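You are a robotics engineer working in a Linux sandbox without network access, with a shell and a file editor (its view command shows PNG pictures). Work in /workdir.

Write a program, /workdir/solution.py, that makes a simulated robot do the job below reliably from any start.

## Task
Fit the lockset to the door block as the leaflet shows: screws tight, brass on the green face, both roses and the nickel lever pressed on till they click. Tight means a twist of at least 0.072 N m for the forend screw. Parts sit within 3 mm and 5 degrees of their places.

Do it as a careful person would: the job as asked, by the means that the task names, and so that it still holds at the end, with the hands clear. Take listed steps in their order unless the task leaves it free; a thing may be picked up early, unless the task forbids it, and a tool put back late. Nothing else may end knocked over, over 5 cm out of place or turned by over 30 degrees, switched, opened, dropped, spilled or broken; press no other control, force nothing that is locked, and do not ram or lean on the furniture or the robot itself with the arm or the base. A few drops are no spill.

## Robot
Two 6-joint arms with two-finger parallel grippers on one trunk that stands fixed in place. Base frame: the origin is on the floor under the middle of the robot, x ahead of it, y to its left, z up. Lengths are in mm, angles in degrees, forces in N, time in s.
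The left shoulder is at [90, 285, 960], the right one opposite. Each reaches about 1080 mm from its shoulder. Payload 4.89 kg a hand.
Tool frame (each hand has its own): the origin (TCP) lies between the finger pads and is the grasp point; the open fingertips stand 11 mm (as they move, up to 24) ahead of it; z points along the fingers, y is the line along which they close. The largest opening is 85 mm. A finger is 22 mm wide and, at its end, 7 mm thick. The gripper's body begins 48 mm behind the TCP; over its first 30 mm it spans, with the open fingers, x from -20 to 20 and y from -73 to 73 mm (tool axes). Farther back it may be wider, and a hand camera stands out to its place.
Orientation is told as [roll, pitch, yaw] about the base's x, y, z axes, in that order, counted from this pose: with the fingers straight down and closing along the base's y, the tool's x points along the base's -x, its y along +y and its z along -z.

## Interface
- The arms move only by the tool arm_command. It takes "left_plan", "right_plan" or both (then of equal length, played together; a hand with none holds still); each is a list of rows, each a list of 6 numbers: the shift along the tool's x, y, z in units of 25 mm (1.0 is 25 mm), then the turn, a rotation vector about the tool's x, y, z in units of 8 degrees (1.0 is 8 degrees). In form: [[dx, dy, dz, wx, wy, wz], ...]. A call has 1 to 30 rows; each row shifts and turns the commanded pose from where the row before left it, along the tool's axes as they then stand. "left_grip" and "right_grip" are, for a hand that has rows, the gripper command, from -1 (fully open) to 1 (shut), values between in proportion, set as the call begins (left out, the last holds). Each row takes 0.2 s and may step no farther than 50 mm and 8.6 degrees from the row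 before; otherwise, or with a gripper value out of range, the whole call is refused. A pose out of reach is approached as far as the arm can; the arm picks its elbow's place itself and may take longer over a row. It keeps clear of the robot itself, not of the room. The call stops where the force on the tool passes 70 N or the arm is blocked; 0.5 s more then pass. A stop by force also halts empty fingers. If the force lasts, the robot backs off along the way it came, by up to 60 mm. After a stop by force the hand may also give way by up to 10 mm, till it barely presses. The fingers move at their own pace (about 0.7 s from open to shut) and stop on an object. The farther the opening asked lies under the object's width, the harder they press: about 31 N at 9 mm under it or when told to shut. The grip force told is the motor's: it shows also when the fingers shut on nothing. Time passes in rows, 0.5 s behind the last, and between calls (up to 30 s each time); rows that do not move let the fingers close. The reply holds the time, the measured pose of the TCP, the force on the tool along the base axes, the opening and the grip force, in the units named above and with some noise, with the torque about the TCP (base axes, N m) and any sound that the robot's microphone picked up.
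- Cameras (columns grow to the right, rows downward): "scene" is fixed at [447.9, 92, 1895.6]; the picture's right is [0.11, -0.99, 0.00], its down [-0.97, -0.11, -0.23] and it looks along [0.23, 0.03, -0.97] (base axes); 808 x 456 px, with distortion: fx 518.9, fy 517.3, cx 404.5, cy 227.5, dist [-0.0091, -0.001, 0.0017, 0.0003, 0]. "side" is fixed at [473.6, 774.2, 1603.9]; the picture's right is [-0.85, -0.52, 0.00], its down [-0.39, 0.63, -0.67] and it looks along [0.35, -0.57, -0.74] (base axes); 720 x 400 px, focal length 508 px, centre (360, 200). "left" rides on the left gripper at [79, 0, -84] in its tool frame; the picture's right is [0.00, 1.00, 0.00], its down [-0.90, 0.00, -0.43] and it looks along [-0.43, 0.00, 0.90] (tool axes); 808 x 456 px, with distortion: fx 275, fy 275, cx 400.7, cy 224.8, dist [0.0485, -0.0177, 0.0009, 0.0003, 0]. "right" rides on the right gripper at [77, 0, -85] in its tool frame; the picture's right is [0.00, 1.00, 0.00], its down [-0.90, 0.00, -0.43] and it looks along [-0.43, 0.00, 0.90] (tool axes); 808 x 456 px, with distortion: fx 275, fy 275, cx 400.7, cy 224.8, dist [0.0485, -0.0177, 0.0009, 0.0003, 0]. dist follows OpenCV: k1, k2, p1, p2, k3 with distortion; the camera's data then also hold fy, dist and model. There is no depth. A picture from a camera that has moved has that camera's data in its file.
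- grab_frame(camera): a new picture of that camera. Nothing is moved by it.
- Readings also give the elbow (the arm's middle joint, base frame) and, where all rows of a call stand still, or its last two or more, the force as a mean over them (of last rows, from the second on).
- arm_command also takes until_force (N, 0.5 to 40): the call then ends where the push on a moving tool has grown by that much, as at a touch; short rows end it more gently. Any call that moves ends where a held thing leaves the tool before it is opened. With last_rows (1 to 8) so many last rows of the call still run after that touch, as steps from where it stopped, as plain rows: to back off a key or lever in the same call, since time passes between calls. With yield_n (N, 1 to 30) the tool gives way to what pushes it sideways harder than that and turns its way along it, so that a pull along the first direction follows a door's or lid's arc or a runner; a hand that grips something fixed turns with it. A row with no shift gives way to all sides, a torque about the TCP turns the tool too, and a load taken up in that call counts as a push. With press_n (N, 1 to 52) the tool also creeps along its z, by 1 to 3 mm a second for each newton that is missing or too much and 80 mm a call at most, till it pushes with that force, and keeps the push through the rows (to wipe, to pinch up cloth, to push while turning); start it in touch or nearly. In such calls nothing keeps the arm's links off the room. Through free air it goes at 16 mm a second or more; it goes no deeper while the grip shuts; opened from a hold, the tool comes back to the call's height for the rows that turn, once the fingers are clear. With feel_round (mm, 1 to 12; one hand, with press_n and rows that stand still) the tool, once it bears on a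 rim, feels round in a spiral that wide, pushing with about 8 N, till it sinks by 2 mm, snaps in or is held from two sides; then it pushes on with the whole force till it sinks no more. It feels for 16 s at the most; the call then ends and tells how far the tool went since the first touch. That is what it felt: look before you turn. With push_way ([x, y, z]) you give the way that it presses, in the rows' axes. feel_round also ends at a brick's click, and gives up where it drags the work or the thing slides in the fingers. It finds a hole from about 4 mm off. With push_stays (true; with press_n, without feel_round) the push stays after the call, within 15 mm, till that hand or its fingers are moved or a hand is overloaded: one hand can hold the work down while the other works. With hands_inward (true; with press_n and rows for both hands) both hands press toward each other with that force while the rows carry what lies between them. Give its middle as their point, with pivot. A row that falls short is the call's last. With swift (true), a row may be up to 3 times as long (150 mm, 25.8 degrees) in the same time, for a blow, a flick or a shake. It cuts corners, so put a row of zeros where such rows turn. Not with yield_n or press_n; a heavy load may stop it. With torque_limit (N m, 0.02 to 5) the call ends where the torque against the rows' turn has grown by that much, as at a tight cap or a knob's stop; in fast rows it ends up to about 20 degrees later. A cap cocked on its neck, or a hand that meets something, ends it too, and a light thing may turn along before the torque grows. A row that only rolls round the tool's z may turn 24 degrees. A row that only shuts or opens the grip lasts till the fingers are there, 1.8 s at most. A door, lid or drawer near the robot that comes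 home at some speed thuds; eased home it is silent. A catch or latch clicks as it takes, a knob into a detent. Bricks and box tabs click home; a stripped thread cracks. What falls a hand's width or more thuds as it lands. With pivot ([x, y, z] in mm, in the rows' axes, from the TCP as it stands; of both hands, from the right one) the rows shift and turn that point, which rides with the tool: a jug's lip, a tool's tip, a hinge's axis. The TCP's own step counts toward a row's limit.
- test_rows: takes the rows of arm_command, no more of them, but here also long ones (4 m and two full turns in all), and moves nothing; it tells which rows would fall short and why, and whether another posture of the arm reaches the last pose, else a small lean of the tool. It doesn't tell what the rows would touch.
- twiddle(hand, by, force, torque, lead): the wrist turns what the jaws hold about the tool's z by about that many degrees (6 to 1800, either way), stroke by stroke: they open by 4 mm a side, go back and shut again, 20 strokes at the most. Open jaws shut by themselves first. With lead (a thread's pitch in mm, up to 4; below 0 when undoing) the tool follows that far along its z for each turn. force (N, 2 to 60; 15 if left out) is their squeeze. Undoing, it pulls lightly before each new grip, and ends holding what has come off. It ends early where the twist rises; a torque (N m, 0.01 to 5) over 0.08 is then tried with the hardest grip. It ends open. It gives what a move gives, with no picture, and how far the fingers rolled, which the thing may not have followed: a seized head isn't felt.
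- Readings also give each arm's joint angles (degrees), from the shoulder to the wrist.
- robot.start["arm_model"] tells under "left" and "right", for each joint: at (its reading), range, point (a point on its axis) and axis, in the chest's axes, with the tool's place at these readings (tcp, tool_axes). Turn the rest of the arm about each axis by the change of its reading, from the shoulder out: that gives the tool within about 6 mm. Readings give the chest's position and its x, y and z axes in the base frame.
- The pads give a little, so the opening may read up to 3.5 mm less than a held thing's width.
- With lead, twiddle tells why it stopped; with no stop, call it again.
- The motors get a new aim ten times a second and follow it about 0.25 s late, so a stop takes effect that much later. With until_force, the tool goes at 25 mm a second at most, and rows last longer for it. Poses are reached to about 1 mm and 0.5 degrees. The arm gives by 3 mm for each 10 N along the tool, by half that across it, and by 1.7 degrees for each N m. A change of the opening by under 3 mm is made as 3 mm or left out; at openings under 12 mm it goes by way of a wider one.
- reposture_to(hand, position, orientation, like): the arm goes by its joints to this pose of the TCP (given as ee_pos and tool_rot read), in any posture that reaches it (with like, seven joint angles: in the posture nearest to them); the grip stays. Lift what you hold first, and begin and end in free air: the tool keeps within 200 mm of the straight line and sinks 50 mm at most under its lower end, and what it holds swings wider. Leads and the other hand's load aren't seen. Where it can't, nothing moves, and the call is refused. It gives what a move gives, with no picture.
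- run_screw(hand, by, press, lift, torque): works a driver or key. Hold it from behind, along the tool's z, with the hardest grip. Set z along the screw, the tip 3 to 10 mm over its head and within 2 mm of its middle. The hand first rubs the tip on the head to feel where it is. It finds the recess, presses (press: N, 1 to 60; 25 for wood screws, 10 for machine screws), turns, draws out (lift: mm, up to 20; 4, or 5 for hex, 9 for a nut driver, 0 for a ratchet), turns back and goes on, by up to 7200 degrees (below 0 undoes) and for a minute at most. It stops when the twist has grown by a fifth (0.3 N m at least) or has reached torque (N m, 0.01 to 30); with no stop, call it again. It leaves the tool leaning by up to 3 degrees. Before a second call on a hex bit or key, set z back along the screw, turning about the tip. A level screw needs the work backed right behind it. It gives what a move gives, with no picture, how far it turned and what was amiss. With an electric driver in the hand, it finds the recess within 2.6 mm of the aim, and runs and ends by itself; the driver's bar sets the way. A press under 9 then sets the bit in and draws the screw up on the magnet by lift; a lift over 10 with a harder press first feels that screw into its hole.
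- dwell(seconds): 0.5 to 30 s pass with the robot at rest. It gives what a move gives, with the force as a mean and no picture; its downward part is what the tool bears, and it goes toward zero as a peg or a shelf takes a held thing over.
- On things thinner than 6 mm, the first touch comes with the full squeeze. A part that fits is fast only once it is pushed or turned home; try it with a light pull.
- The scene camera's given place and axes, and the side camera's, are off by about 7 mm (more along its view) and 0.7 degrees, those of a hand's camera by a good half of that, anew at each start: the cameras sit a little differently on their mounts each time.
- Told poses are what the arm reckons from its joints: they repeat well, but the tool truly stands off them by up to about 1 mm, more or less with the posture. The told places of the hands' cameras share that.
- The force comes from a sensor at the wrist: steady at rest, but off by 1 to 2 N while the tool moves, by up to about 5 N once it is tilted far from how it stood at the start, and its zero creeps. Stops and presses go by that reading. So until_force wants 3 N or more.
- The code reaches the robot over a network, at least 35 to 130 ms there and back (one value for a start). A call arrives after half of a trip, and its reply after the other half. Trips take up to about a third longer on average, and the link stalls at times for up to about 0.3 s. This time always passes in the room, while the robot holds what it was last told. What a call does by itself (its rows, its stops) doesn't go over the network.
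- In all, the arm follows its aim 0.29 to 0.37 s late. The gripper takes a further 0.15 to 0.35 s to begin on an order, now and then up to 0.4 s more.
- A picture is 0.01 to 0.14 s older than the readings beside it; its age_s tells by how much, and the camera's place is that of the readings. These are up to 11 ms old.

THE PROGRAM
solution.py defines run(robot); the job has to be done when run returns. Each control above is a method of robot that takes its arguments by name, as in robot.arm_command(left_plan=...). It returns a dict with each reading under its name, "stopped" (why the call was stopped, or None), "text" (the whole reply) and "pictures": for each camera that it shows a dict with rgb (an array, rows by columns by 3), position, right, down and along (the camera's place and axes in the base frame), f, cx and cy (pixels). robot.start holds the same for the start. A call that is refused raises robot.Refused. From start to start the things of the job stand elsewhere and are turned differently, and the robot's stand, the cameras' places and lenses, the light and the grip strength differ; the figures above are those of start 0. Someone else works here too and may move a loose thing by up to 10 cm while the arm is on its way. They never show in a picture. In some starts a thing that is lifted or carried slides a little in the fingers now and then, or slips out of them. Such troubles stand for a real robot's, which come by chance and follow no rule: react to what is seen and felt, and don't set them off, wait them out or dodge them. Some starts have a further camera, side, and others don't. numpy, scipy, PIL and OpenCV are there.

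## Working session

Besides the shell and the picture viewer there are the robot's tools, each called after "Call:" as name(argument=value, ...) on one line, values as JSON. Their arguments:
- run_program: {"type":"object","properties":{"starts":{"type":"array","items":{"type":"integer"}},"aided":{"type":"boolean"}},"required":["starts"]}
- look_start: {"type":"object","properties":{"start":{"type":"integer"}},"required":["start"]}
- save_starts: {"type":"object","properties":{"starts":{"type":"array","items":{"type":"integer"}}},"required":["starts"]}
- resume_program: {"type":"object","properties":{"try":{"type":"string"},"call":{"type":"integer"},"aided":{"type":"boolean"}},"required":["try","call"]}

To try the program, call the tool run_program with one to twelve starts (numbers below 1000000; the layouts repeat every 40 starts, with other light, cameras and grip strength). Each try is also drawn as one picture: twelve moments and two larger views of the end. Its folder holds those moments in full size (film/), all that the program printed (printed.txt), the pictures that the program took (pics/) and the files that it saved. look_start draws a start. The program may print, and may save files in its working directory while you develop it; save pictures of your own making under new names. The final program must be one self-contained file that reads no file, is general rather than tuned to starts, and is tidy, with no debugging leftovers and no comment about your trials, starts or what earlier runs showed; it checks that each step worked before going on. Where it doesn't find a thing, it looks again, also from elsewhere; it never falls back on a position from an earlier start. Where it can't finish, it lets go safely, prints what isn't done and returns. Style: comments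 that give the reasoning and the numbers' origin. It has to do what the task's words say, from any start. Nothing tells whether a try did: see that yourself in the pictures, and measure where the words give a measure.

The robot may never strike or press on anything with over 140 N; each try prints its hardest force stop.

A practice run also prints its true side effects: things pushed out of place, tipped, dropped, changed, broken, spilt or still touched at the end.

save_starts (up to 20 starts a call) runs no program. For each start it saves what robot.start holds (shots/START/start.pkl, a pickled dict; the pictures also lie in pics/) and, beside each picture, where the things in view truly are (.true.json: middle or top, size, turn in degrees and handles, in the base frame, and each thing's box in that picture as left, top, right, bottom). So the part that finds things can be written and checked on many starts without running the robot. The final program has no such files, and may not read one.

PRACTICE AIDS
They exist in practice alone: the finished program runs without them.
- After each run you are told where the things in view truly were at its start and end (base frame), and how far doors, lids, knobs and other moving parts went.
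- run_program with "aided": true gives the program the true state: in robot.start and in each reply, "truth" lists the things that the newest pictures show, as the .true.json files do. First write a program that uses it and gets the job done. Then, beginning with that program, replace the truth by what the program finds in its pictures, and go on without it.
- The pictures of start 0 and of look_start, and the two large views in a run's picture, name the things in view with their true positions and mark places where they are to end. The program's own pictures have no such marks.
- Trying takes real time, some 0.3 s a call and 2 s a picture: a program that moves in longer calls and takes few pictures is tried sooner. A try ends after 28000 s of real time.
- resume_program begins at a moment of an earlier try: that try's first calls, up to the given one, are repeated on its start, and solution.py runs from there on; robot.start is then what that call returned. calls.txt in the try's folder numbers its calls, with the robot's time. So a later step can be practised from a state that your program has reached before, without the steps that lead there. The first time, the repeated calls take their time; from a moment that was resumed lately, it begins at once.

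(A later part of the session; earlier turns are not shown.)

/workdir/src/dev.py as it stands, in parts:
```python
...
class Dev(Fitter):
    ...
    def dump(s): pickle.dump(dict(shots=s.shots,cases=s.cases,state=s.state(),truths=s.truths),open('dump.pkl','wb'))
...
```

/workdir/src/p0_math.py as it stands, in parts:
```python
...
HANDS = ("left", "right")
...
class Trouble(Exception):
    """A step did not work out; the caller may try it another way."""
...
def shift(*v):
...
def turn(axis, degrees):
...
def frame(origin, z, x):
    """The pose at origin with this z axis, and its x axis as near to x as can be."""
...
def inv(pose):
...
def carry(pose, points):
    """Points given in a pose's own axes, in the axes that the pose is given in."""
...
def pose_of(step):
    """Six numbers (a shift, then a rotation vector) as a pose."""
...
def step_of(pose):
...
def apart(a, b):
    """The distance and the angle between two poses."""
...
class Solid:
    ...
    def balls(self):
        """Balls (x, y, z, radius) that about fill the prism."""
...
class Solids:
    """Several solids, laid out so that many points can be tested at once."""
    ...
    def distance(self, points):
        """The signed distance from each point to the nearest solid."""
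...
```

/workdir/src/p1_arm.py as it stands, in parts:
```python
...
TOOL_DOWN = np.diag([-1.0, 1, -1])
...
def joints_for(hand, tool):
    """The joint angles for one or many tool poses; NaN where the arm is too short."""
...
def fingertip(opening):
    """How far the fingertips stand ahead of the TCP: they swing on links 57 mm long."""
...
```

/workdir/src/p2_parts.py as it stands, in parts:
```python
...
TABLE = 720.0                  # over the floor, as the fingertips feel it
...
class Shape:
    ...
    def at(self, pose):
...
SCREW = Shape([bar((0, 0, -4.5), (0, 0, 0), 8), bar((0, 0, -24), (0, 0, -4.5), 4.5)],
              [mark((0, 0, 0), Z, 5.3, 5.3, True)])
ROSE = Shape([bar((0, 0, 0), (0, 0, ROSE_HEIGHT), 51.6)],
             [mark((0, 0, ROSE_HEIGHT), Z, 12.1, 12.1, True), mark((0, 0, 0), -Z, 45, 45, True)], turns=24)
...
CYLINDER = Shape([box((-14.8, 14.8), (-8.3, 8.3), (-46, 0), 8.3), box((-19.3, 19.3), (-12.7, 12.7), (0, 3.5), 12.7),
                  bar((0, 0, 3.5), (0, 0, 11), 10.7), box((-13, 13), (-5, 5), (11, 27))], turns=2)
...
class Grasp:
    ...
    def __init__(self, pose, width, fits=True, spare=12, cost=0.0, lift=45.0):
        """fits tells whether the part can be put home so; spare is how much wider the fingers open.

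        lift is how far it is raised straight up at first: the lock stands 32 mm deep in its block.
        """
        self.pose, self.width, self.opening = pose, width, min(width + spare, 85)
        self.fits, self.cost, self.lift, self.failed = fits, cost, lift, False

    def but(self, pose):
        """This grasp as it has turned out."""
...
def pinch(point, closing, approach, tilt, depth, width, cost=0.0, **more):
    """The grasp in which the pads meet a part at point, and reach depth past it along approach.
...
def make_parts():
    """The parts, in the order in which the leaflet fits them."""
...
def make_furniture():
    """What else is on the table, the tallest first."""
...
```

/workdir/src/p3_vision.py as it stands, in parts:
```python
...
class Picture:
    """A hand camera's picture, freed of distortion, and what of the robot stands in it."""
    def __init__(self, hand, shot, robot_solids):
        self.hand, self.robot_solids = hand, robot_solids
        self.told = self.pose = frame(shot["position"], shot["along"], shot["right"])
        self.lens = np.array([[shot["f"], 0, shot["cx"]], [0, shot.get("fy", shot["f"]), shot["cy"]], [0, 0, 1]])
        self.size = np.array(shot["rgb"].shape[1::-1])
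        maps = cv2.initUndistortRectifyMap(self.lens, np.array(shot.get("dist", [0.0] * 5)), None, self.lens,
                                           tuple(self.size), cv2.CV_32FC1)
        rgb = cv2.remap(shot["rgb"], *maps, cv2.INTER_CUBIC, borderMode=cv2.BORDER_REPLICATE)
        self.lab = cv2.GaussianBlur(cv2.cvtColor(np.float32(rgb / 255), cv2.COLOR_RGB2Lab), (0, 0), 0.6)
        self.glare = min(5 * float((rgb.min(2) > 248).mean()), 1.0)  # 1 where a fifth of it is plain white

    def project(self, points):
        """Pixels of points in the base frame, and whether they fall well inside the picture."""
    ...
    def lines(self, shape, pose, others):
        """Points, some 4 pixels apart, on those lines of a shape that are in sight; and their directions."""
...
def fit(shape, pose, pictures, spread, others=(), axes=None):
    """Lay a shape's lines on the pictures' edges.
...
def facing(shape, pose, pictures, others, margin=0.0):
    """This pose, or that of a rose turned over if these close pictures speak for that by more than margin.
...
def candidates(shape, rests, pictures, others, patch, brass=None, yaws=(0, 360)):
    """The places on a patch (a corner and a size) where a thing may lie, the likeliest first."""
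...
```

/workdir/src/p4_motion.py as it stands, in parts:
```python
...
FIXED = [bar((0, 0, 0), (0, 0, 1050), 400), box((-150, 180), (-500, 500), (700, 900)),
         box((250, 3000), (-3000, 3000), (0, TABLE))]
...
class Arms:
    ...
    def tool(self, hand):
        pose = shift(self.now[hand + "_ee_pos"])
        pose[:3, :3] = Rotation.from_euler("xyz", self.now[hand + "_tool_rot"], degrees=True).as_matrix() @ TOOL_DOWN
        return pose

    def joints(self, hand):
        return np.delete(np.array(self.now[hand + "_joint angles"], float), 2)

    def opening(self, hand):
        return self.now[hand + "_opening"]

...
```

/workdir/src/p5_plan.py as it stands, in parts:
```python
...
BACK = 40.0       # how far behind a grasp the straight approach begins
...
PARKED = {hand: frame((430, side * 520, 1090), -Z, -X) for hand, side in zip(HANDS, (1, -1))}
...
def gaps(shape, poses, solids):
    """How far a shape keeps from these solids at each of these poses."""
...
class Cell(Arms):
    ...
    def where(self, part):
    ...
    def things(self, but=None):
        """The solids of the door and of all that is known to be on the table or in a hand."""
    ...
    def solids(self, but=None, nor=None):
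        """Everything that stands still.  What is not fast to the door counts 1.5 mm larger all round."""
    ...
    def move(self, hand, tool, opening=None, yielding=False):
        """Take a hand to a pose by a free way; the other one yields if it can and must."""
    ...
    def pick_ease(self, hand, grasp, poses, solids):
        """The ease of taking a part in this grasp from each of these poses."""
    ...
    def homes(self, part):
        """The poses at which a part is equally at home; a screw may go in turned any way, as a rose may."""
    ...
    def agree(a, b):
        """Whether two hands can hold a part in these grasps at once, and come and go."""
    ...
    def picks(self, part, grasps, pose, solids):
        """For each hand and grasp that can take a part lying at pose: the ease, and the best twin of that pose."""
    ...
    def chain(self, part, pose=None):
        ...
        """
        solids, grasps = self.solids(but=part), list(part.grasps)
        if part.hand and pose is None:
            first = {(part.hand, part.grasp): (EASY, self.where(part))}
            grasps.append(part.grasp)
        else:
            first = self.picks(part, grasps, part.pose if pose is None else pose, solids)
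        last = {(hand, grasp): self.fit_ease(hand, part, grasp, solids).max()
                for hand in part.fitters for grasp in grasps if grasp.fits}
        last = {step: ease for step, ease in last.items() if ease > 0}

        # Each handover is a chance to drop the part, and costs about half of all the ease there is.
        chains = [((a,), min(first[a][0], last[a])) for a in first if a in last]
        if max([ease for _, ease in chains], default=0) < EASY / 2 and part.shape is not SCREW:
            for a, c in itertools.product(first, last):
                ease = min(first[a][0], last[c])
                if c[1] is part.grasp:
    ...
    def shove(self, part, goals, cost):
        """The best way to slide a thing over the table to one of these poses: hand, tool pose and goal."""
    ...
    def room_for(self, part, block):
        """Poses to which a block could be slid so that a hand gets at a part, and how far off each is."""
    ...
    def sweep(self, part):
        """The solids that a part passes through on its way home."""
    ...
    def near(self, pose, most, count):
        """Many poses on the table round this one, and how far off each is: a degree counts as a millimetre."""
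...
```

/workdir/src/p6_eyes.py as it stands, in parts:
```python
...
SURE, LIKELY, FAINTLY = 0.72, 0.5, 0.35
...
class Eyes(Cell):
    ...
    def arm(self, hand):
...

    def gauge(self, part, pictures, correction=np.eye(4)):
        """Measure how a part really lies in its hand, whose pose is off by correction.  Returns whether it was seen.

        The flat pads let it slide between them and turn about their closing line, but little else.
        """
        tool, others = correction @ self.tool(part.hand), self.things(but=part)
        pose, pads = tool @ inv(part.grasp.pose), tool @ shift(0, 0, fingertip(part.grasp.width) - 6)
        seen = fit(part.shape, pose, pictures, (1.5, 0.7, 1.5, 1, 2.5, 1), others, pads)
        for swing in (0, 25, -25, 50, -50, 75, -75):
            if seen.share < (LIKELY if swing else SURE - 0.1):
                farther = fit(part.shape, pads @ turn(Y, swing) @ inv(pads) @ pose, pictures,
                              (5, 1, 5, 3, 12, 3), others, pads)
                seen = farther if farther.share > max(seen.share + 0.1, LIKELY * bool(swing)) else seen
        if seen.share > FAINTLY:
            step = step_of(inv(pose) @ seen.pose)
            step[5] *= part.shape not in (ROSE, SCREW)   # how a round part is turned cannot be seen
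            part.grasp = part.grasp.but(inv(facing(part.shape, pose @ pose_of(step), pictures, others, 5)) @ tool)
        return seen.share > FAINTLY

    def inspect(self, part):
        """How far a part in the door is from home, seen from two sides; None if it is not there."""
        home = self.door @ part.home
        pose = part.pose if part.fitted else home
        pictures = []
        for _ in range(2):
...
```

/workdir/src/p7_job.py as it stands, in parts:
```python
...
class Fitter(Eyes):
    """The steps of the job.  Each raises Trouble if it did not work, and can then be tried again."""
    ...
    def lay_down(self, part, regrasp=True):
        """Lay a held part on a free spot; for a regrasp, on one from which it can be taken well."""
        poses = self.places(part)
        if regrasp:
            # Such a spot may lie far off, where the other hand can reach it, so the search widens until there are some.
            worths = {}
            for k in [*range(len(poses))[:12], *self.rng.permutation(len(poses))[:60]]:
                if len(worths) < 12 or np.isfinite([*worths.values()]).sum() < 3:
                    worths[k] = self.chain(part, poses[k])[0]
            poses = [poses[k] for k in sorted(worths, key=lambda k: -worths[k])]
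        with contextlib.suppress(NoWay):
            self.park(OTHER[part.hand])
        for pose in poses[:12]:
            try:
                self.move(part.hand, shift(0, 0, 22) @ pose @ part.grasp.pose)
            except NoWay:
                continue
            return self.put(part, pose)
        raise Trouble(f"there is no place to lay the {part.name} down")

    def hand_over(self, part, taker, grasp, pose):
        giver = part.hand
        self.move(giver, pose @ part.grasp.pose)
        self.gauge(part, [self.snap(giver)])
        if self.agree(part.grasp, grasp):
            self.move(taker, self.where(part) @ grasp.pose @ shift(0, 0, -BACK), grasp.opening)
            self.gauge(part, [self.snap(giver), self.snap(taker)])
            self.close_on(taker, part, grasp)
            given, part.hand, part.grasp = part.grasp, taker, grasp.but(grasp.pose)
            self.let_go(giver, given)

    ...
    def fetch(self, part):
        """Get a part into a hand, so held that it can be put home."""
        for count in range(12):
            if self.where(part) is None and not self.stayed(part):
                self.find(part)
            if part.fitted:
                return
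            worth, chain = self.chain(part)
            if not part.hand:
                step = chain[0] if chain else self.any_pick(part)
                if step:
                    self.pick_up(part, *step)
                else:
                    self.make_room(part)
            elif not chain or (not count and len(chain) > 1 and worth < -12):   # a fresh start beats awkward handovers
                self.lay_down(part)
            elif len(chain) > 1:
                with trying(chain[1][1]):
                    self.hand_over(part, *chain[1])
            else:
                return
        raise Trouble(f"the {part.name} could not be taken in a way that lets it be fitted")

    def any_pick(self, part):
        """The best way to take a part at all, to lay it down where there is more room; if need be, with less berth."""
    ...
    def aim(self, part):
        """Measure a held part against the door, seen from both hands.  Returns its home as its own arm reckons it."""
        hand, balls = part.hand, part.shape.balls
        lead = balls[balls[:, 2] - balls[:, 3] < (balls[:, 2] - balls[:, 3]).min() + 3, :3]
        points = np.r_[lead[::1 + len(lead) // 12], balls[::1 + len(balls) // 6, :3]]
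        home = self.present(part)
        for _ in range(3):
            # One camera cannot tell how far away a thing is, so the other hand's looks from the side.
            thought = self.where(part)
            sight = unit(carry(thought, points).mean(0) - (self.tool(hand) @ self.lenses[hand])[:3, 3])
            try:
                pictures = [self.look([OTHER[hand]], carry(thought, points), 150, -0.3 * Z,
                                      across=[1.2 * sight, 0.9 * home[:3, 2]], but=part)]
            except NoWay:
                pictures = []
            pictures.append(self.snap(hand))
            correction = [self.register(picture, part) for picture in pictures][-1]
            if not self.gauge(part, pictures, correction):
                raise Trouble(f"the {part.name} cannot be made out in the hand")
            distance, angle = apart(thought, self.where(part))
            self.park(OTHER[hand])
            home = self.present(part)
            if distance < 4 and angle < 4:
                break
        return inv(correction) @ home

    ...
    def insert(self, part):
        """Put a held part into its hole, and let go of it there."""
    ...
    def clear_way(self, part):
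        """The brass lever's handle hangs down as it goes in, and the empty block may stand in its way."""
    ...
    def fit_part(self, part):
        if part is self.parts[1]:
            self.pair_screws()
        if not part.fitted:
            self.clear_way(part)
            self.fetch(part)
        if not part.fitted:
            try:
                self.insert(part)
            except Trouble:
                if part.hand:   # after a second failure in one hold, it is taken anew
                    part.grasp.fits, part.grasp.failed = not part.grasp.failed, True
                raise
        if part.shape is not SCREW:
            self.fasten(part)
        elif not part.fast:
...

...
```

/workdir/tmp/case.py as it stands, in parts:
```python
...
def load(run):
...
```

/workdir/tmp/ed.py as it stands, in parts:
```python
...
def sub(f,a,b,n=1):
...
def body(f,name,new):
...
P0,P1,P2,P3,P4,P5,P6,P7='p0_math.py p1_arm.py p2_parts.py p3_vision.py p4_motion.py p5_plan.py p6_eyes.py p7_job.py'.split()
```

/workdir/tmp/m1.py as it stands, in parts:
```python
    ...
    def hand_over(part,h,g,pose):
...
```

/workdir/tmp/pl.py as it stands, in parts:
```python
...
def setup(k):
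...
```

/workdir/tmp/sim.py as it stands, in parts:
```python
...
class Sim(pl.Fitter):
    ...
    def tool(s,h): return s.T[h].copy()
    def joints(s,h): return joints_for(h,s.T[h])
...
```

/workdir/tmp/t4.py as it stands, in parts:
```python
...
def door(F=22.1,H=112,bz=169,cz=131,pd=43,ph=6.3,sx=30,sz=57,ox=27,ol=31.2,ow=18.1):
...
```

```bash
cd /workdir && cat tmp/case.py | head -30; cat > tmp/off.py <<'E'
import sys,json,pickle,glob,types,cv2,numpy as np
src=''.join(open(f).read() for f in sorted(glob.glob('/workdir/src/p?_*.py')))
exec(compile(src,'sol','exec'),globals())
np.set_printoptions(precision=1,suppress=True,linewidth=200)
def cell(run):
    st=pickle.load(open(f'/workdir/runs/{run}/dump.pkl','rb'))['state']
    b=Fitter.__new__(Fitter); b.parts,b.furniture=make_parts(),make_furniture(); b.backing=None; b.rng=np.random.default_rng(1); b.snaps=0; b.pictures=[]
    for p,v in zip(b.parts+b.furniture,st.pop('parts')): p.pose,p.fitted,p.fast,p.lost_at=v
    b.__dict__.update(st); b.now={}
    for h in HANDS: put_tool(b,h,PARKED[h],85)
    b.trails={h:b.joints(h)[None] for h in HANDS}
    return b
def put_tool(b,h,tool,opening):
    b.now[h+'_ee_pos']=tool[:3,3]; b.now[h+'_tool_rot']=Rotation.from_matrix(tool[:3,:3]@TOOL_DOWN).as_euler('xyz',degrees=True)
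    b.now[h+'_joint angles']=np.insert(np.nan_to_num(joints_for(h,tool)),2,0); b.now[h+'_opening']=opening
def shot(b,run,n,opening):
    f=glob.glob(f'/workdir/runs/{run}/pics/{n}_*.png')[0]; h=f[:-4].split('_')[-1]
    s=json.load(open(f[:-3]+'json')); s['rgb']=cv2.imread(f)[:,:,::-1].copy()
    put_tool(b,h,frame(s['position'],s['along'],s['right'])@inv(b.lenses[h]),opening); return h,s
def pics(b,run,*ns):
    S=[shot(b,run,n,o) for n,o in ns]; out=[]
    for h,s in S:
        p=Picture(h,s,b.arm('left')+b.arm('right')); p.pose=p.told@b.mounts[h]; out.append(p)
    return out
def draw(p,shape,poses,others=()):
    im=(np.clip(cv2.cvtColor(p.lab,cv2.COLOR_Lab2BGR),0,1)*255).astype(np.uint8)
    for pose,c in zip(poses,[(0,0,255),(0,255,0),(255,0,0)]):
        for q in p.project(p.lines(shape,pose,list(others))[0])[0]: cv2.circle(im,tuple(int(v) for v in q),1,c,-1)
    return im
E
cat > tmp/o1.py <<'E'
from off import *
import time
b=cell('092_start206'); L=b.parts[7]; L.pose=None; L.fitted=False; L.hand='right'
run='091_start206'
P=pics(b,run,(939,30)); t0=b.tool('right')@shift(0,0,BACK)
f=candidates(L.shape,L.rests,P,[],(shift(t0[0,3]-150,t0[1,3]-150,TABLE),(300,300)),False)[0]; print(f.share,f.pose[:3,3])
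g=min(L.grasps,key=lambda g:sum(apart(f.pose@g.pose,t0))); print(apart(f.pose@g.pose,t0),g.pose.round(2),g.width)
ims=[]
for ns in ([(945,17)],[(949,17),(950,30)],[(957,17)],[(959,17),(960,30)]):
    L.grasp=g.but(g.pose); P=pics(b,run,*ns); t=time.time(); p0=b.where(L)
    r=b.gauge(L,P); print(ns,r,step_of(inv(p0)@b.where(L)),fit(L.shape,b.where(L),P,(1,1,1,1,1,1),b.things(but=L)).share,time.time()-t)
    ims+=[draw(p,L.shape,[p0,b.where(L)]) for p in P]
cv2.imwrite('a.png',cv2.resize(np.vstack([np.hstack(ims[i:i+2]) for i in (0,2,4)]),None,fx=.8,fy=.8))
E
cd tmp && python o1.py
```

```text
from v import *
def load(run):
    d=pickle.load(open(sorted(glob.glob(f'/workdir/runs/{run}*/dump.pkl'))[0],'rb')); return d
def pic(d,n,pose=None):
    h,shot,sol=d['shots'][n]; shot=dict(shot); shot['rgb']=cv2.imdecode(shot['rgb'],1)
    p=Picture(h,shot,[Solid(*x) for x in sol]); p.pose=p.told@d['state']['mounts'][h]
    if pose is not None: C=pose@inv(p.pose); p.pose=pose; p.robot_solids=[s.at(C) for s in p.robot_solids]
    return p
def case(d,k):
    c=d['cases'][k]; return c,Shape([Solid(*x) for x in c['shape'][0]],[Solid(*x) for x in c['shape'][1]]),[pic(d,n,P) for n,P in c['pics']],[Solid(*x) for x in c['others']]
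if __name__=='__main__':
    d=load(sys.argv[1]); ims=[]
    for a in sys.argv[2:]:
        if a[0]=='p': ims.append(cv2.resize(bgr(pic(d,int(a[1:]))),(640,360))); continue
        c,sh,ps,ot=case(d,int(a))
        for p,(n,_) in zip(ps,c['pics']): ims.append(draw(p,[(sh,c['fit'],RED)],ot,size=(400,360),margin=25,tag=f"c{a} p{n} {c['share']:.2f}"))
    grid(ims,min(len(ims),4 if ims[0].shape[1]==400 else 2))Traceback (most recent call last):
  File "/workdir/tmp/o1.py", line 6, in <module>
    f=candidates(L.shape,L.rests,P,[],(shift(t0[0,3]-150,t0[1,3]-150,TABLE),(300,300)),False)[0]; print(f.share,f.pose[:3,3])
      ~~~~~~~~~~^^^^^^^^^^^^^^^^^^^^^^^^^^^^^^^^^^^^^^^^^^^^^^^^^^^^^^^^^^^^^^^^^^^^^^^^^^^^^
  File "sol", line 973, in candidates
  File "sol", line 156, in __init__
IndexError: too many indices for array: array is 1-dimensional, but 3 were indexed
```

```bash
cd /workdir/tmp && sed -i 's/L.rests,P,\[\],/L.rests,P,b.things(but=L),/; s/L.fitted=False; L.hand=.right./L.fitted=False/; s/^ims=\[\]/ims=[]; L.hand="right"/' o1.py && python o1.py
```

```text
0.7144591771548071 [ 827.9 -243.9  729.5]
(np.float64(1.9637413124996488), np.float64(0.4388082883944528)) [[ 0. -1.  0.  0.]
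 [ 0.  0. -1. 16.]
 [ 1.  0.  0. 22.]
 [ 0.  0.  0.  1.]] 18
[(945, 17)] False [ 0.  0.  0.  0.  0. -0.] 0.2673555393085841 0.19338369369506836
[(949, 17), (950, 30)] False [-0. -0. -0.  0. -0.  0.] 0.2604973345107309 0.3625931739807129
[(957, 17)] False [-0.  0.  0. -0.  0.  0.] 0.24877823449145683 0.23022174835205078
[(959, 17), (960, 30)] False [-0. -0.  0.  0.  0.  0.] 0.21318130912659533 0.338651180267334
```

View /workdir/tmp/a.png

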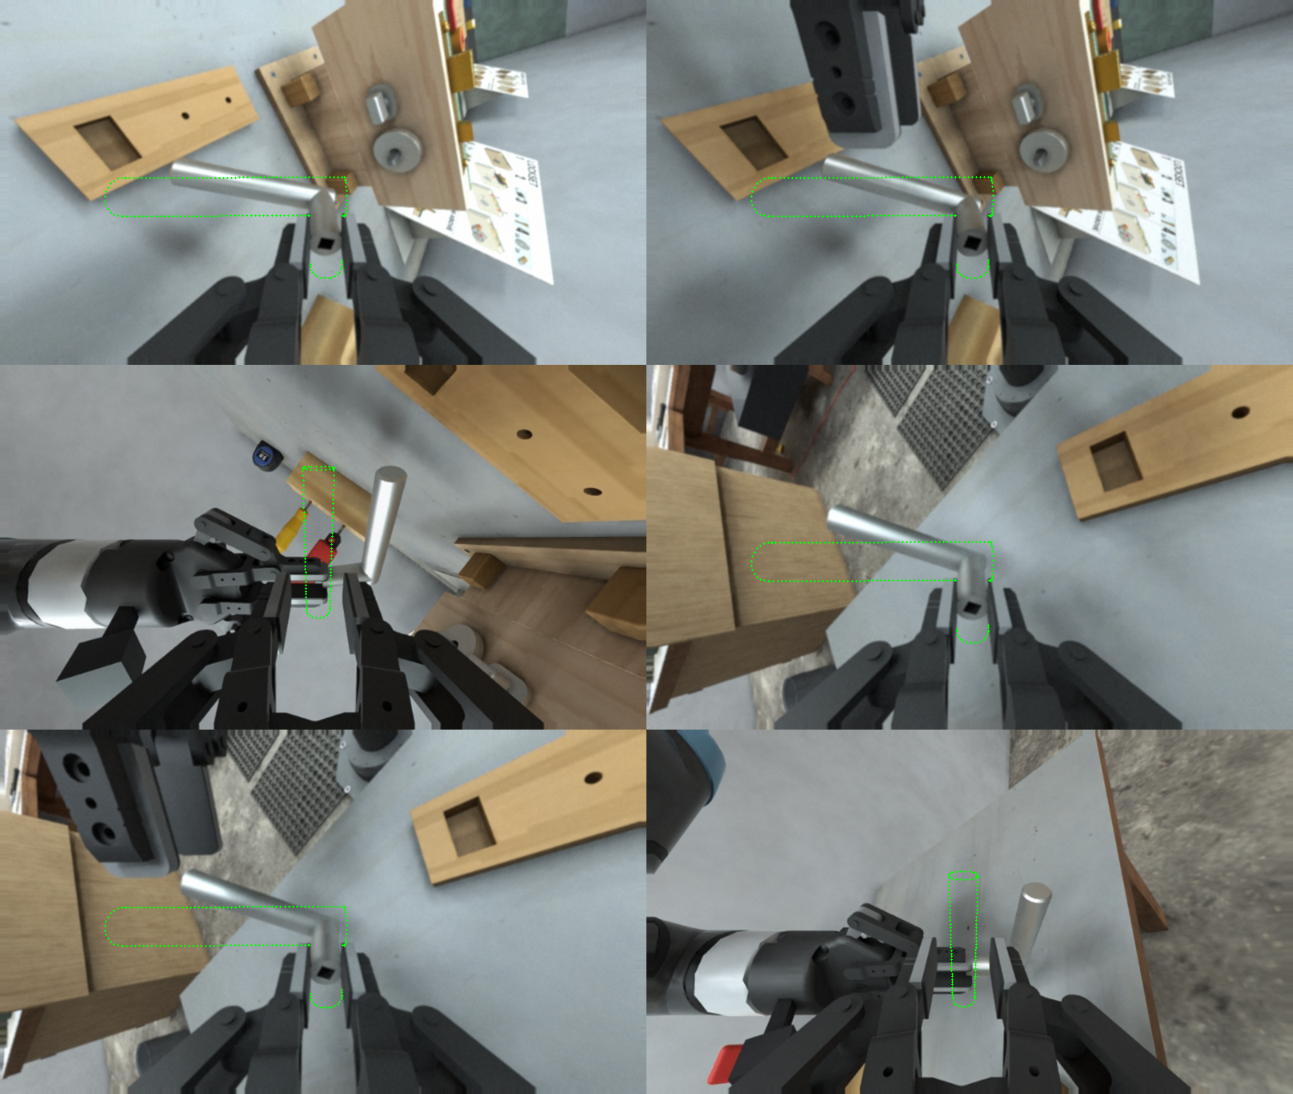

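```bash
cd /workdir && cat tmp/ed.py; cat runs/0[789][0-9]_*/log.txt | grep -o "gauge c[0-9]* \[[^]]*\] [0-9.]* n[0-9]*" | awk '{s=$(NF-1); n=substr($NF,2); k=(NF==5)?"one":"two"; N[k]++; if(s<0.35)a[k]++; else if(s<0.5)b[k]++; else if(s<0.62)c[k]++; if(n+0<40)d[k]++} END{for(k in N)print k,N[k],"<.35:",a[k]+0,"<.5:",b[k]+0,"<.62:",c[k]+0,"n<40:",d[k]+0}'; grep -H "gauge c[0-9]* \[[^]]*\] 0.[0-4]" runs/0[789][0-9]_*/log.txt | cut -c1-200
```

```text
import re,os
os.chdir('/workdir/src')
def sub(f,a,b,n=1):
    s=open(f).read(); assert s.count(a)>=1,(f,a); open(f,'w').write(s.replace(a,b) if n==0 else s.replace(a,b,n))
def body(f,name,new):
    s=open(f).read(); m=re.search(r'^    def '+name+r'\(.*?(?=^    def |^    @|^\S|\Z)',s,re.S|re.M); assert m,name
    tail=re.search(r'\n*\Z',m.group(0)).group(0)
    open(f,'w').write(s[:m.start()]+(new.strip('\n')+tail if new else '')+s[m.end():])
P0,P1,P2,P3,P4,P5,P6,P7='p0_math.py p1_arm.py p2_parts.py p3_vision.py p4_motion.py p5_plan.py p6_eyes.py p7_job.py'.split()
two 1261 <.35: 0 <.5: 0 <.62: 24 n<40: 4
one 443 <.35: 0 <.5: 0 <.62: 1 n<40: 0
```

```bash
cd /workdir/tmp && cat > e16.py <<'E'
from ed import *
body(P6,'gauge','''
    def gauge(self, part, pictures, correction=np.eye(4)):
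        """Measure how a part really lies in its hand, whose pose is off by correction.

        The flat pads let it slide between them, swing about their closing line, and roll where it is round.
        """
        tool, others = correction @ self.tool(part.hand), self.things(but=part)
        pose, pads = tool @ inv(part.grasp.pose), tool @ shift(0, 0, fingertip(part.grasp.width) - 6)
        pinched = min(part.shape.at(inv(pads) @ pose), key=lambda solid: Solids([solid]).distance(np.zeros((1, 3))))
        seen = fit(part.shape, pose, pictures, (1.5, 0.7, 1.5, 1, 2.5, 1), others, pads)
        for doubt, swings, rolls in ((SURE - 0.1, [0], [0]), (LIKELY, range(-120, 121, 20), (-30, -15, 0, 15, 30))):
            if seen.share < doubt:
                starts = [pads @ turn(Y, swing) @ turn(pinched.pose[:3, 2], roll) @ inv(pads) @ pose
                          for swing in swings for roll in rolls]
                farther = max((fit(part.shape, start, pictures, (5, 1, 5, 4, 10, 4), others, pads) for start in starts),
                              key=lambda other: other.share * (other.count > seen.count / 3))
                if farther.share > max(seen.share + 0.1, LIKELY * (len(starts) > 1)):
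                    seen = farther
        if seen.share < FAINTLY:
            raise Trouble(f"the {part.name} cannot be made out in the hand")
        step = step_of(inv(pose) @ seen.pose)
        step[5] *= part.shape not in (ROSE, SCREW)   # how a round part is turned cannot be seen
        part.grasp = part.grasp.but(inv(facing(part.shape, pose @ pose_of(step), pictures, others, 5)) @ tool)
''')
sub(P7,'''            if not self.gauge(part, pictures, correction):
                raise Trouble(f"the {part.name} cannot be made out in the hand")
''','''            self.gauge(part, pictures, correction)
''')
E
python e16.py && cat > o1.py <<'E'
from off import *
import time
b=cell('092_start206'); L=b.parts[7]; L.pose=None; L.fitted=False
run='091_start206'
g=[g for g in L.grasps if np.allclose(g.pose[:3,:3],[[0,-1,0],[0,0,-1],[1,0,0]],atol=.01) and abs(g.pose[2,3]-22)<1][0]
ims=[]; L.hand="right"
for ns in ([(945,17)],[(949,17),(950,30)],[(957,17)],[(959,17),(960,30)],[(968,17)],[(970,17),(971,30)],[(990,17)],[(992,17),(993,30)]):
    L.grasp=g.but(g.pose); P=pics(b,run,*ns); t=time.time(); p0=b.where(L)
    try: b.gauge(L,P)
    except Trouble as e: print(e)
    f=fit(L.shape,b.where(L),P,(1,1,1,1,1,1),b.things(but=L)); print(ns,step_of(inv(p0)@b.where(L)),'%.2f'%f.share,f.count,'%.1f s'%(time.time()-t))
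    ims+=[draw(p,L.shape,[p0,b.where(L)]) for p in P]
cv2.imwrite('a.png',cv2.resize(np.vstack([np.hstack(ims[i:i+3]) for i in (0,3,6,9)]),None,fx=.55,fy=.55))
E
python o1.py
```

```text
[(945, 17)] [  0.7   3.8  15.3  84.2 -10.1  10.6] 0.67 179 1.6 s
the nickel lever cannot be made out in the hand
[(949, 17), (950, 30)] [-0. -0. -0.  0. -0.  0.] 0.26 261 2.5 s
[(957, 17)] [ -0.2  -1.4  25.9  99.2 -16.9  15.9] 0.68 188 1.2 s
the nickel lever cannot be made out in the hand
[(959, 17), (960, 30)] [-0. -0.  0.  0.  0.  0.] 0.21 261 2.4 s
[(968, 17)] [  1.2   0.5  17.7  88.  -17.6  14.2] 0.75 190 1.6 s
the nickel lever cannot be made out in the hand
[(970, 17), (971, 30)] [-0. -0. -0. -0. -0.  0.] 0.24 263 2.7 s
[(990, 17)] [ -0.6   4.5  27.2  97.6 -17.9  13.6] 0.66 259 1.5 s
the nickel lever cannot be made out in the hand
[(992, 17), (993, 30)] [0. 0. 0. 0. 0. 0.] 0.21 251 2.4 s
```

```bash
cd /workdir/tmp && sed -i 's/    L.grasp=g.but(g.pose); P=/    L.grasp=g.but(g.pose) if len(ns)==1 else L.grasp; P=/' o1.py && sed -i "s/'%.1f s'%(time.time()-t))/'%.1f s'%(time.time()-t),'pads in part',carry(L.grasp.pose,(0,0,fingertip(18)-6)))/" o1.py && python o1.py
```

```text
[(945, 17)] [  0.7   3.8  15.3  84.2 -10.1  10.6] 0.67 179 1.6 s pads in part [0.7 6.2 6.4]
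[(949, 17), (950, 30)] [-1.2 -5.1  5.6  7.2  1.2  7.5] 0.73 290 0.1 s pads in part [ 3.4 10.9 -0.5]
[(957, 17)] [ -0.2  -1.4  25.9  99.2 -16.9  15.9] 0.68 188 1.6 s pads in part [-1.2 -3.6  1.3]
[(959, 17), (960, 30)] [-1.  -1.3  0.1 -1.9  2.8  0.7] 0.62 268 0.1 s pads in part [-0.2 -2.3  1.1]
[(968, 17)] [  1.2   0.5  17.7  88.  -17.6  14.2] 0.75 190 1.5 s pads in part [0.4 4.5 2.6]
[(970, 17), (971, 30)] [-1.9 -2.6  2.8 -1.3  2.6  1.5] 0.77 291 0.1 s pads in part [2.5 7.  0.1]
[(990, 17)] [ -0.6   4.5  27.2  97.6 -17.9  13.6] 0.66 259 1.6 s pads in part [-0.7 -4.2  7.3]
[(992, 17), (993, 30)] [ -2.9 -11.3   9.2 -10.4   5.1   2.2] 0.74 278 0.1 s pads in part [ 2.6  7.2 -0.4]
```

View /workdir/tmp/a.png

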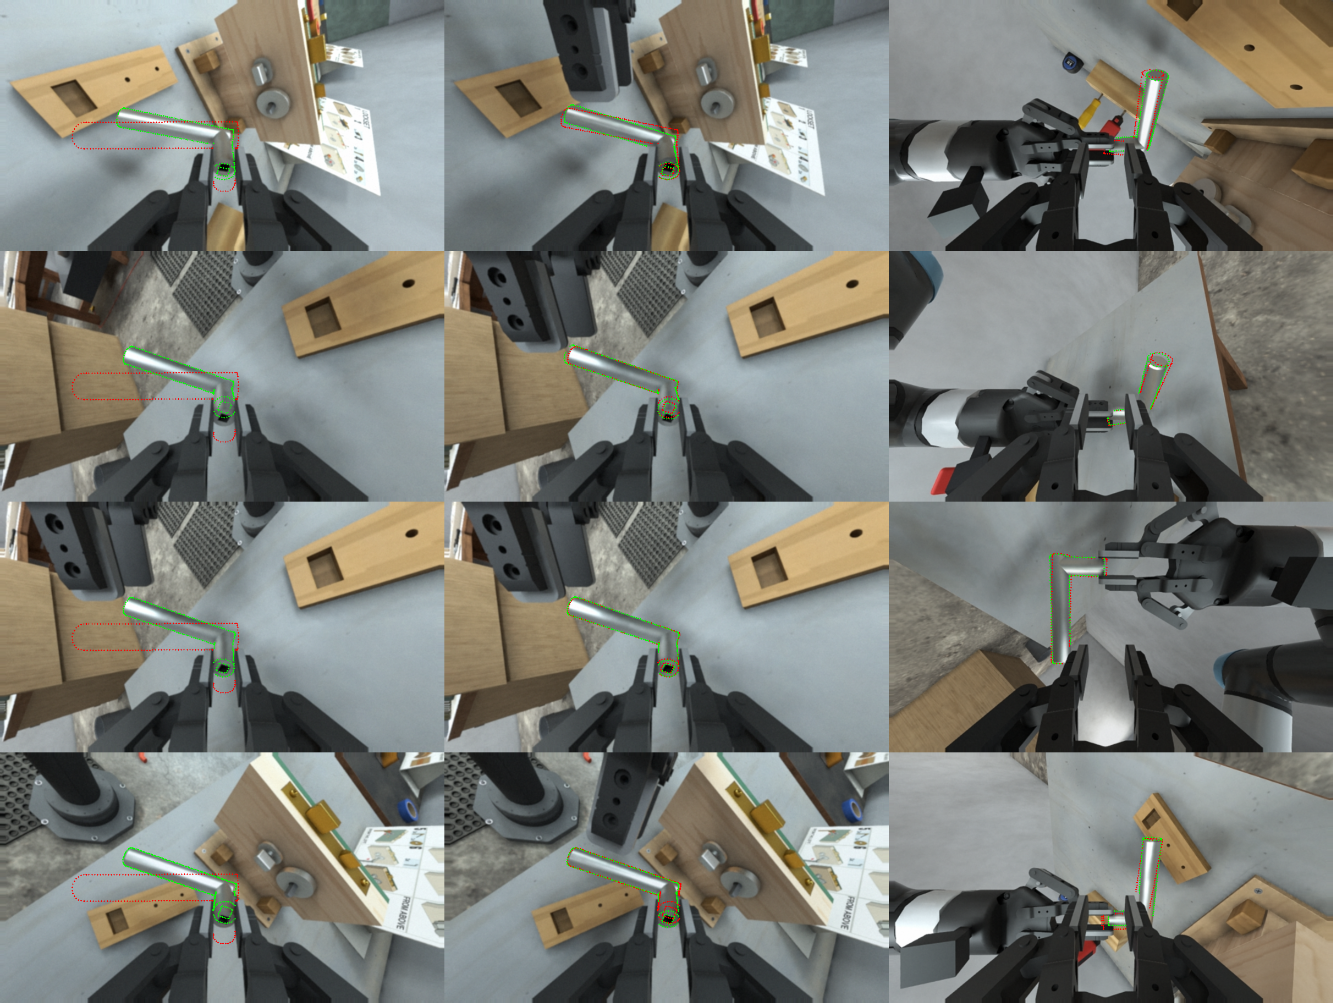

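```bash
cd /workdir/tmp && cat > e16b.py <<'E'
from ed import *
sub(P2,'''        self.fits, self.cost, self.lift, self.failed = fits, cost, lift, False
''','''        self.fits, self.cost, self.lift = fits, cost, lift
        self.failures = 0   # how many steps have gone amiss since a part was taken so
''')
sub(P5,'''for hand in part.fitters for grasp in grasps if grasp.fits}''','''for hand in part.fitters for grasp in grasps if grasp.fits and grasp.failures < 2}''')
sub(P7,'''        for pose in poses[:12]:
            try:
                self.move(part.hand, shift(0, 0, 22) @ pose @ part.grasp.pose)
''','''        above = 22 + part.shape.radius * bool(part.grasp.failures)   # it may then hang lower than is thought
        for pose in poses[:12]:
            try:
                self.move(part.hand, shift(0, 0, above) @ pose @ part.grasp.pose)
''')
sub(P7,'''    def hand_over(self, part, taker, grasp, pose):
''','''    def hand_over(self, part, taker, grasp, pose):
        """Pass a part to the other hand at this pose, unless it has slid so far that a new plan is needed."""
''')
sub(P7,'''        if self.agree(part.grasp, grasp):
''','''        if np.less(apart(pose, self.where(part)), (12, 15)).all() and self.agree(part.grasp, grasp):
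''')
sub(P7,'''            elif not chain or (not count and len(chain) > 1 and worth < -12):   # a fresh start beats awkward handovers
                self.lay_down(part)
''','''            elif not chain or part.grasp.failures > 2 or (not count and len(chain) > 1 and worth < -12):
                self.lay_down(part)   # a fresh start beats a hold that keeps failing, and awkward handovers
''')
sub(P7,'''        if not part.fitted:
            self.clear_way(part)
            self.fetch(part)
        if not part.fitted:
            try:
                self.insert(part)
            except Trouble:
                if part.hand:   # after a second failure in one hold, it is taken anew
                    part.grasp.fits, part.grasp.failed = not part.grasp.failed, True
                raise
''','''        try:
            if not part.fitted:
                self.clear_way(part)
                self.fetch(part)
            if not part.fitted:
                self.insert(part)
        except Trouble:
            if part.hand:
                part.grasp.failures += 1
            raise
''')
E
python e16b.py && cat > o2.py <<'E'
from off import *
b=cell('092_start201'); R=b.parts[5]
st=pickle.load(open(sorted(glob.glob('/workdir/runs/092_start201/state*.pkl'),key=lambda f:int(f.split('state')[-1][:-4]))[5],'rb'))
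for p,v in zip(b.parts+b.furniture,st['parts']): p.pose,p.fitted,p.fast,p.lost_at=v; print(p.name,p.fitted,None if p.pose is None else p.pose[:3,3])
R.pose=shift(944,-119,720)
S=b.solids(but=R); 
for nm,sol in (('all',S),('no tool',b.solids(but=R,nor=b.furniture[1])),('no slot',b.solids(but=R,nor=b.furniture[2])),('none',FIXED)):
    P=b.picks(R,R.grasps+R.nips,R.pose,sol); print(nm,[(h,round(v[0],1),(v[1]@g.pose)[:3,2].round(2)) for (h,g),v in P.items()][:4])
for tilt in range(20,80,5):
  for lean in (0,8,16):
    out=[]
    for h in HANDS:
      best=-99
      for s in (1,-1):
       for l in (1,-1):
        g=pinch((0,0,7),Y,-Z,s*tilt,3.5,51.6); g.pose=turn(X,l*lean)@g.pose if 0 else shift(0,0,6)@turn(X,l*lean)@shift(0,0,-6+lean*0.45)@g.pose
        poses=R.pose@np.array([turn(Z,a) for a in range(0,360,5)]); g.lift=15
        best=max(best,b.pick_ease(h,g,poses,S).max())
      out.append(round(best,1))
    print(tilt,lean,out,end='; ')
  print()
E
python o2.py
```

```text
mortise lock True [ 769.6 -121.4  899.7]
far forend screw True [ 837.6 -121.6  903.9]
near forend screw True [ 701.6 -121.3  903.9]
nickel rose True [ 799.6 -143.8  843.4]
thumbturn cylinder True [ 742.6 -144.   843.4]
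brass rose False [928.6 -70.3 720.3]
brass lever False [604.2 188.3 729.6]
nickel lever False [ 733.7 -497.4  729.8]
leaflet False [994.8 176.  720.6]
tool block False [ 977.2 -380.3  717.5]
slotted block False [855.1  75.1 719.2]
drilled block False [ 679.3 -301.   721. ]
all []
no tool []
no slot []
none [('left', np.float64(10.3), array([ 0.5, -0.3, -0.8])), ('left', np.float64(8.5), array([ 0.4, -0.4, -0.8])), ('left', np.float64(17.3), array([ 0.4, -0.7, -0.6])), ('right', np.float64(22.0), array([ 0.6,  0. , -0.8]))]
20 0 [-99, -99]; 20 8 [-99, -99]; 20 16 [-99, -99]; 
25 0 [-99, -99]; 25 8 [-99, -99]; 25 16 [-99, np.float64(3.0)]; 
30 0 [-99, -99]; 30 8 [-99, np.float64(0.0)]; 30 16 [-99, np.float64(4.9)]; 
35 0 [-99, -99]; 35 8 [-99, -99]; 35 16 [-99, -99]; 
40 0 [-99, -99]; 40 8 [-99, -99]; 40 16 [np.float64(0.5), -99]; 
45 0 [-99, -99]; 45 8 [-99, -99]; 45 16 [-99, -99]; 
50 0 [-99, -99]; 50 8 [-99, -99]; 50 16 [-99, -99]; 
55 0 [-99, -99]; 55 8 [np.float64(1.1), -99]; 55 16 [-99, -99]; 
60 0 [-99, -99]; 60 8 [-99, -99]; 60 16 [-99, -99]; 
65 0 [-99, -99]; 65 8 [-99, -99]; 65 16 [-99, -99]; 
70 0 [-99, -99]; 70 8 [-99, -99]; 70 16 [-99, -99]; 
75 0 [-99, -99]; 75 8 [-99, -99]; 75 16 [-99, -99]; 
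```

```bash
cd /workdir/tmp && cat sim.py; echo ------; cat s8.py; nproc; free -m | head -2
```

```text
"""kinematic dry run of fetch() from random fallen poses"""
import sys,os
os.environ['OMP_NUM_THREADS']=os.environ['OPENBLAS_NUM_THREADS']='1'
from pl import *
import pl
for f in ('p6_eyes','p7_job'): exec(compile(open(f'/workdir/src/{f}.py').read(),f'/workdir/src/{f}.py','exec'),pl.__dict__)
from pl import *
class Sim(pl.Fitter):
    def __init__(s,r):
        s.T={h:PARKED[h] for h in HANDS}; s.op={h:85 for h in HANDS}; s.ev=[]
        Cell.__init__(s,r)
    def tool(s,h): return s.T[h].copy()
    def joints(s,h): return joints_for(h,s.T[h])
    def opening(s,h): return s.op[h]
    def play(s,h,poses,opening=None,**k):
        if len(poses):
            if leeway(joints_for(h,poses[-1]))<-3: s.ev.append('reach!'); return 'out of reach'
            s.T[h]=poses[-1]
        if opening is not None: s.op[h]=opening
    def snap(s,h): return None
    def review(s,*a,**k): pass
    def gauge(s,*a): return True
    def refit(s,part,p): return Fit(part.pose,1,100,None)
    def locate(s,t): pass
    def find(s,part): part.pose=s.last; s.ev.append('find')
    def stayed(s,p): return False
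    def close_on(s,h,part,g): s.T[h]=s.where(part)@g.pose; s.op[h]=g.width
    def put(s,part,pose):
        h,g=part.hand,part.grasp; s.T[h]=pose@g.pose; part.pose,part.hand=pose,None; s.last=pose; s.let_go(h,g); s.ev.append('put' if part in s.parts else 'slid')
    def pick_up(s,part,h,g,pose): s.ev.append('take'+h[0]); super().pick_up(part,h,g,pose)
    def hand_over(s,part,h,g,pose): s.ev.append('over'+h[0]); super().hand_over(part,h,g,pose)
def case(k,i,seed,verbose=False):
    C=pl.Cell; pl.Cell=Sim; b=setup(k); pl.Cell=C
    rng=np.random.default_rng([k,i,seed]); p=b.parts[i]; b.parts[7].fitters=('right',)
    if i>=6:
        blk=b.furniture[2]; goals,cost=b.near(blk.pose,160,3000); ok=gaps(blk.shape,goals,b.sweep(b.parts[6]))>7
        if gaps(blk.shape,blk.pose[None],b.sweep(b.parts[6]))[0]<3:
            ok&=gaps(blk.shape,goals,b.things(but=blk))>5; blk.pose=goals[ok][cost[ok].argmin()]
    for q in b.parts[:i]: q.pose=b.homes(q)[0]; q.fitted=q.fast=True
    a,c=carry(p.pose,p.shape.middle),carry(b.door@p.home@shift(0,0,p.stroke),p.shape.middle)
    while True:
        spot=a+(c-a)*rng.choice([0,1,rng.uniform()])+rng.normal(0,45,3); spot[2]=720
        rest=p.rests[rng.integers(min(2,len(p.rests)))]
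        if p.shape is CYLINDER: rest=p.rests[1]
        pose=shift(spot)@turn(Z,rng.uniform(0,360))@shift(*-carry(rest,p.shape.middle)[:2],0)@rest
        if (Solids(b.things(but=p)).distance(carry(pose,p.shape.balls[:,:3]))-p.shape.balls[:,3]).min()>0 and carry(inv(b.door),spot)[0]>-190: break
    p.pose=b.last=pose; t0=time.process_time(); ok=False; msgs=[]
    for n in range(4):
        try: b.fetch(p); b.present(p); ok=True; break
        except Trouble as e: msgs.append(str(e)); b.ev.append('!')
    print(k,i,seed,'OK' if ok else 'FAIL',carry(inv(b.door),spot)[:2].round(),'up' if pose[2,2]>0 else 'dn',' '.join(b.ev[:14]),len(b.ev),sorted(set(msgs)),f'{time.process_time()-t0:.0f}s',flush=True)
    return b,p,pose
if __name__=='__main__':
    for k in eval(sys.argv[1]):
        for i in eval(sys.argv[2]):
            for seed in eval(sys.argv[3]): case(k,i,seed)
------
from sim import *
def mcase(k,i,seed):
    C=pl.Cell; pl.Cell=Sim; b=setup(k); pl.Cell=C
    rng=np.random.default_rng([k,i,seed,5]); p=b.parts[i]; b.parts[7].fitters=('right',)
    if i>=6:
        blk=b.furniture[2]; goals,cost=b.near(blk.pose,160,3000); ok=gaps(blk.shape,goals,b.sweep(b.parts[6]))>7
        if gaps(blk.shape,blk.pose[None],b.sweep(b.parts[6]))[0]<3:
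            ok&=gaps(blk.shape,goals,b.things(but=blk))>5; blk.pose=goals[ok][cost[ok].argmin()]
    for q in b.parts[:i]: q.pose=b.homes(q)[0]; q.fitted=q.fast=True
    a=carry(p.pose,p.shape.middle)
    for _ in range(300):
        d=turn(Z,rng.uniform(0,360))[:3,0]*rng.uniform(50,100); pose=shift(a+d)@turn(Z,rng.uniform(-25,25))@shift(-a)@p.pose
        if (Solids(b.things(but=p)).distance(carry(pose,p.shape.balls[:,:3]))-p.shape.balls[:,3]).min()>8 and carry(inv(b.door),a+d)[0]>-180: break
    else: return
    p.pose=b.last=pose; t0=time.process_time(); ok=False; msgs=[]
    for n in range(4):
        try: b.fetch(p); b.present(p); ok=True; break
        except Trouble as e: msgs.append(str(e)); b.ev.append('!')
    print(k,i,seed,'OK' if ok else 'FAIL',carry(inv(b.door),a)[:2].round(),carry(inv(b.door),a+d)[:2].round(),' '.join(b.ev[:14]),len(b.ev),sorted(set(msgs)),f'{time.process_time()-t0:.0f}s',flush=True)
    return b,p,pose
if __name__=='__main__':
    for k in eval(sys.argv[1]):
        for i in eval(sys.argv[2]):
            for seed in eval(sys.argv[3]): mcase(k,i,seed)
2
               total        used        free      shared  buff/cache   available
Mem:            3984         389        3331          13         534        3595
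```

```bash
cd /workdir/tmp && cat > s9.py <<'E'
from sim import *
import pickle
def make(k,i,seed,kind):
    C=pl.Cell; pl.Cell=Sim; b=setup(k); pl.Cell=C
    rng=np.random.default_rng([k,i,seed,6]); p=b.parts[i]; b.parts[7].fitters=('right',)
    if i>=6:
        blk=b.furniture[2]; goals,cost=b.near(blk.pose,160,3000); ok=gaps(blk.shape,goals,b.sweep(b.parts[6]))>7
        if gaps(blk.shape,blk.pose[None],b.sweep(b.parts[6]))[0]<3:
            ok&=gaps(blk.shape,goals,b.things(but=blk))>5; blk.pose=goals[ok][cost[ok].argmin()]
    for q in b.parts[:i]: q.pose=b.homes(q)[0]; q.fitted=q.fast=True
    a,c=carry(p.pose,p.shape.middle),carry(b.door@p.home@shift(0,0,p.stroke),p.shape.middle)
    for _ in range(300):
        if kind=='m':
            d=turn(Z,rng.uniform(0,360))[:3,0]*rng.uniform(45,100); pose=shift(a+d)@turn(Z,rng.uniform(-25,25))@shift(-a)@p.pose; least=8
        else:
            spot=a+(c-a)*rng.choice([0,1,rng.uniform()])+rng.normal(0,45,3); spot[2]=720
            rest=p.rests[1] if p.shape is CYLINDER else p.rests[rng.integers(min(2,len(p.rests)))]
            pose=shift(spot)@turn(Z,rng.uniform(0,360))@shift(*-carry(rest,p.shape.middle)[:2],0)@rest; least=0
        if (Solids(b.things(but=p)).distance(carry(pose,p.shape.balls[:,:3]))-p.shape.balls[:,3]).min()>least and carry(inv(b.door)@pose,p.shape.middle)[0]>-180: break
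    else: return None,None
    p.pose=b.last=pose; return b,p
def can(b,p):
    if b.picks(p,p.grasps,p.pose,b.solids(but=p)) or b.any_pick(p): return 'ok'
    for blk in b.furniture[2:0:-1]:
        try: b.shove(blk,*b.room_for(p,blk)); return 'room'
        except NoWay: pass
    return 'FAIL'
if __name__=='__main__':
    for k in eval(sys.argv[1]):
        for i in eval(sys.argv[2]):
            for seed in eval(sys.argv[3]):
              for kind in 'mf':
                if kind=='m' and i==0: continue
                b,p=make(k,i,seed,kind)
                if b: print(kind,k,i,seed,can(b,p),carry(inv(b.door)@p.pose,p.shape.middle)[:2].round(),carry(p.pose,p.shape.middle)[:2].round(),flush=True)
E
(timeout 560 python s9.py "range(0,40,2)" "range(8)" "range(3)" > s9a.txt 2>&1 &) ; timeout 560 python s9.py "range(1,40,2)" "range(8)" "range(3)" > s9b.txt 2>&1; sleep 5; cat s9a.txt s9b.txt | awk '{c[$1" "$5]++} END{for(k in c)print k,c[k]}'; grep -h FAIL s9a.txt s9b.txt | sort -k1,1 -k3,3n | head -70
```

```text
f ok 359
m FAIL 1
f FAIL 7
m ok 334
m room 2
f room 9
f 11 0 0 FAIL [-67. 109.] [652. 190.]
f 9 0 2 FAIL [163. 112.] [932. 193.]
f 15 1 2 FAIL [124. -30.] [894. 351.]
f 7 1 1 FAIL [236.  26.] [1006.   56.]
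f 9 1 2 FAIL [117. -47.] [887.  33.]
f 11 4 2 FAIL [-29. -82.] [691.  -2.]
f 1 5 2 FAIL [182.   5.] [ 952. -118.]
m 1 5 2 FAIL [193.  15.] [ 963. -108.]
```

```bash
cd /workdir && diff -r src_bak16 src | grep -c '^[<>]'; grep -n "failures" src/p?_*.py | cut -c1-150; pgrep -fa s9.py; wc -l tmp/s9a.txt tmp/s9b.txt; tail -n1 tmp/s9a.txt tmp/s9b.txt
```

```text
64
src/p2_parts.py:104:        self.failures = 0   # how many steps have gone amiss since a part was taken so
src/p5_plan.py:221:                for hand in part.fitters for grasp in grasps if grasp.fits and grasp.failures < 2}
src/p7_job.py:121:        above = 22 + part.shape.radius * bool(part.grasp.failures)   # it may then hang lower than is thought
src/p7_job.py:168:            elif not chain or part.grasp.failures > 2 or (not count and len(chain) > 1 and worth < -12):
src/p7_job.py:514:                part.grasp.failures += 1
  352 tmp/s9a.txt
  360 tmp/s9b.txt
  712 total
==> tmp/s9a.txt <==
f 16 0 0 room [ 37. 238.] [809. 218.]

==> tmp/s9b.txt <==
m 17 1 0 ok [150.  19.] [920. 100.]
```

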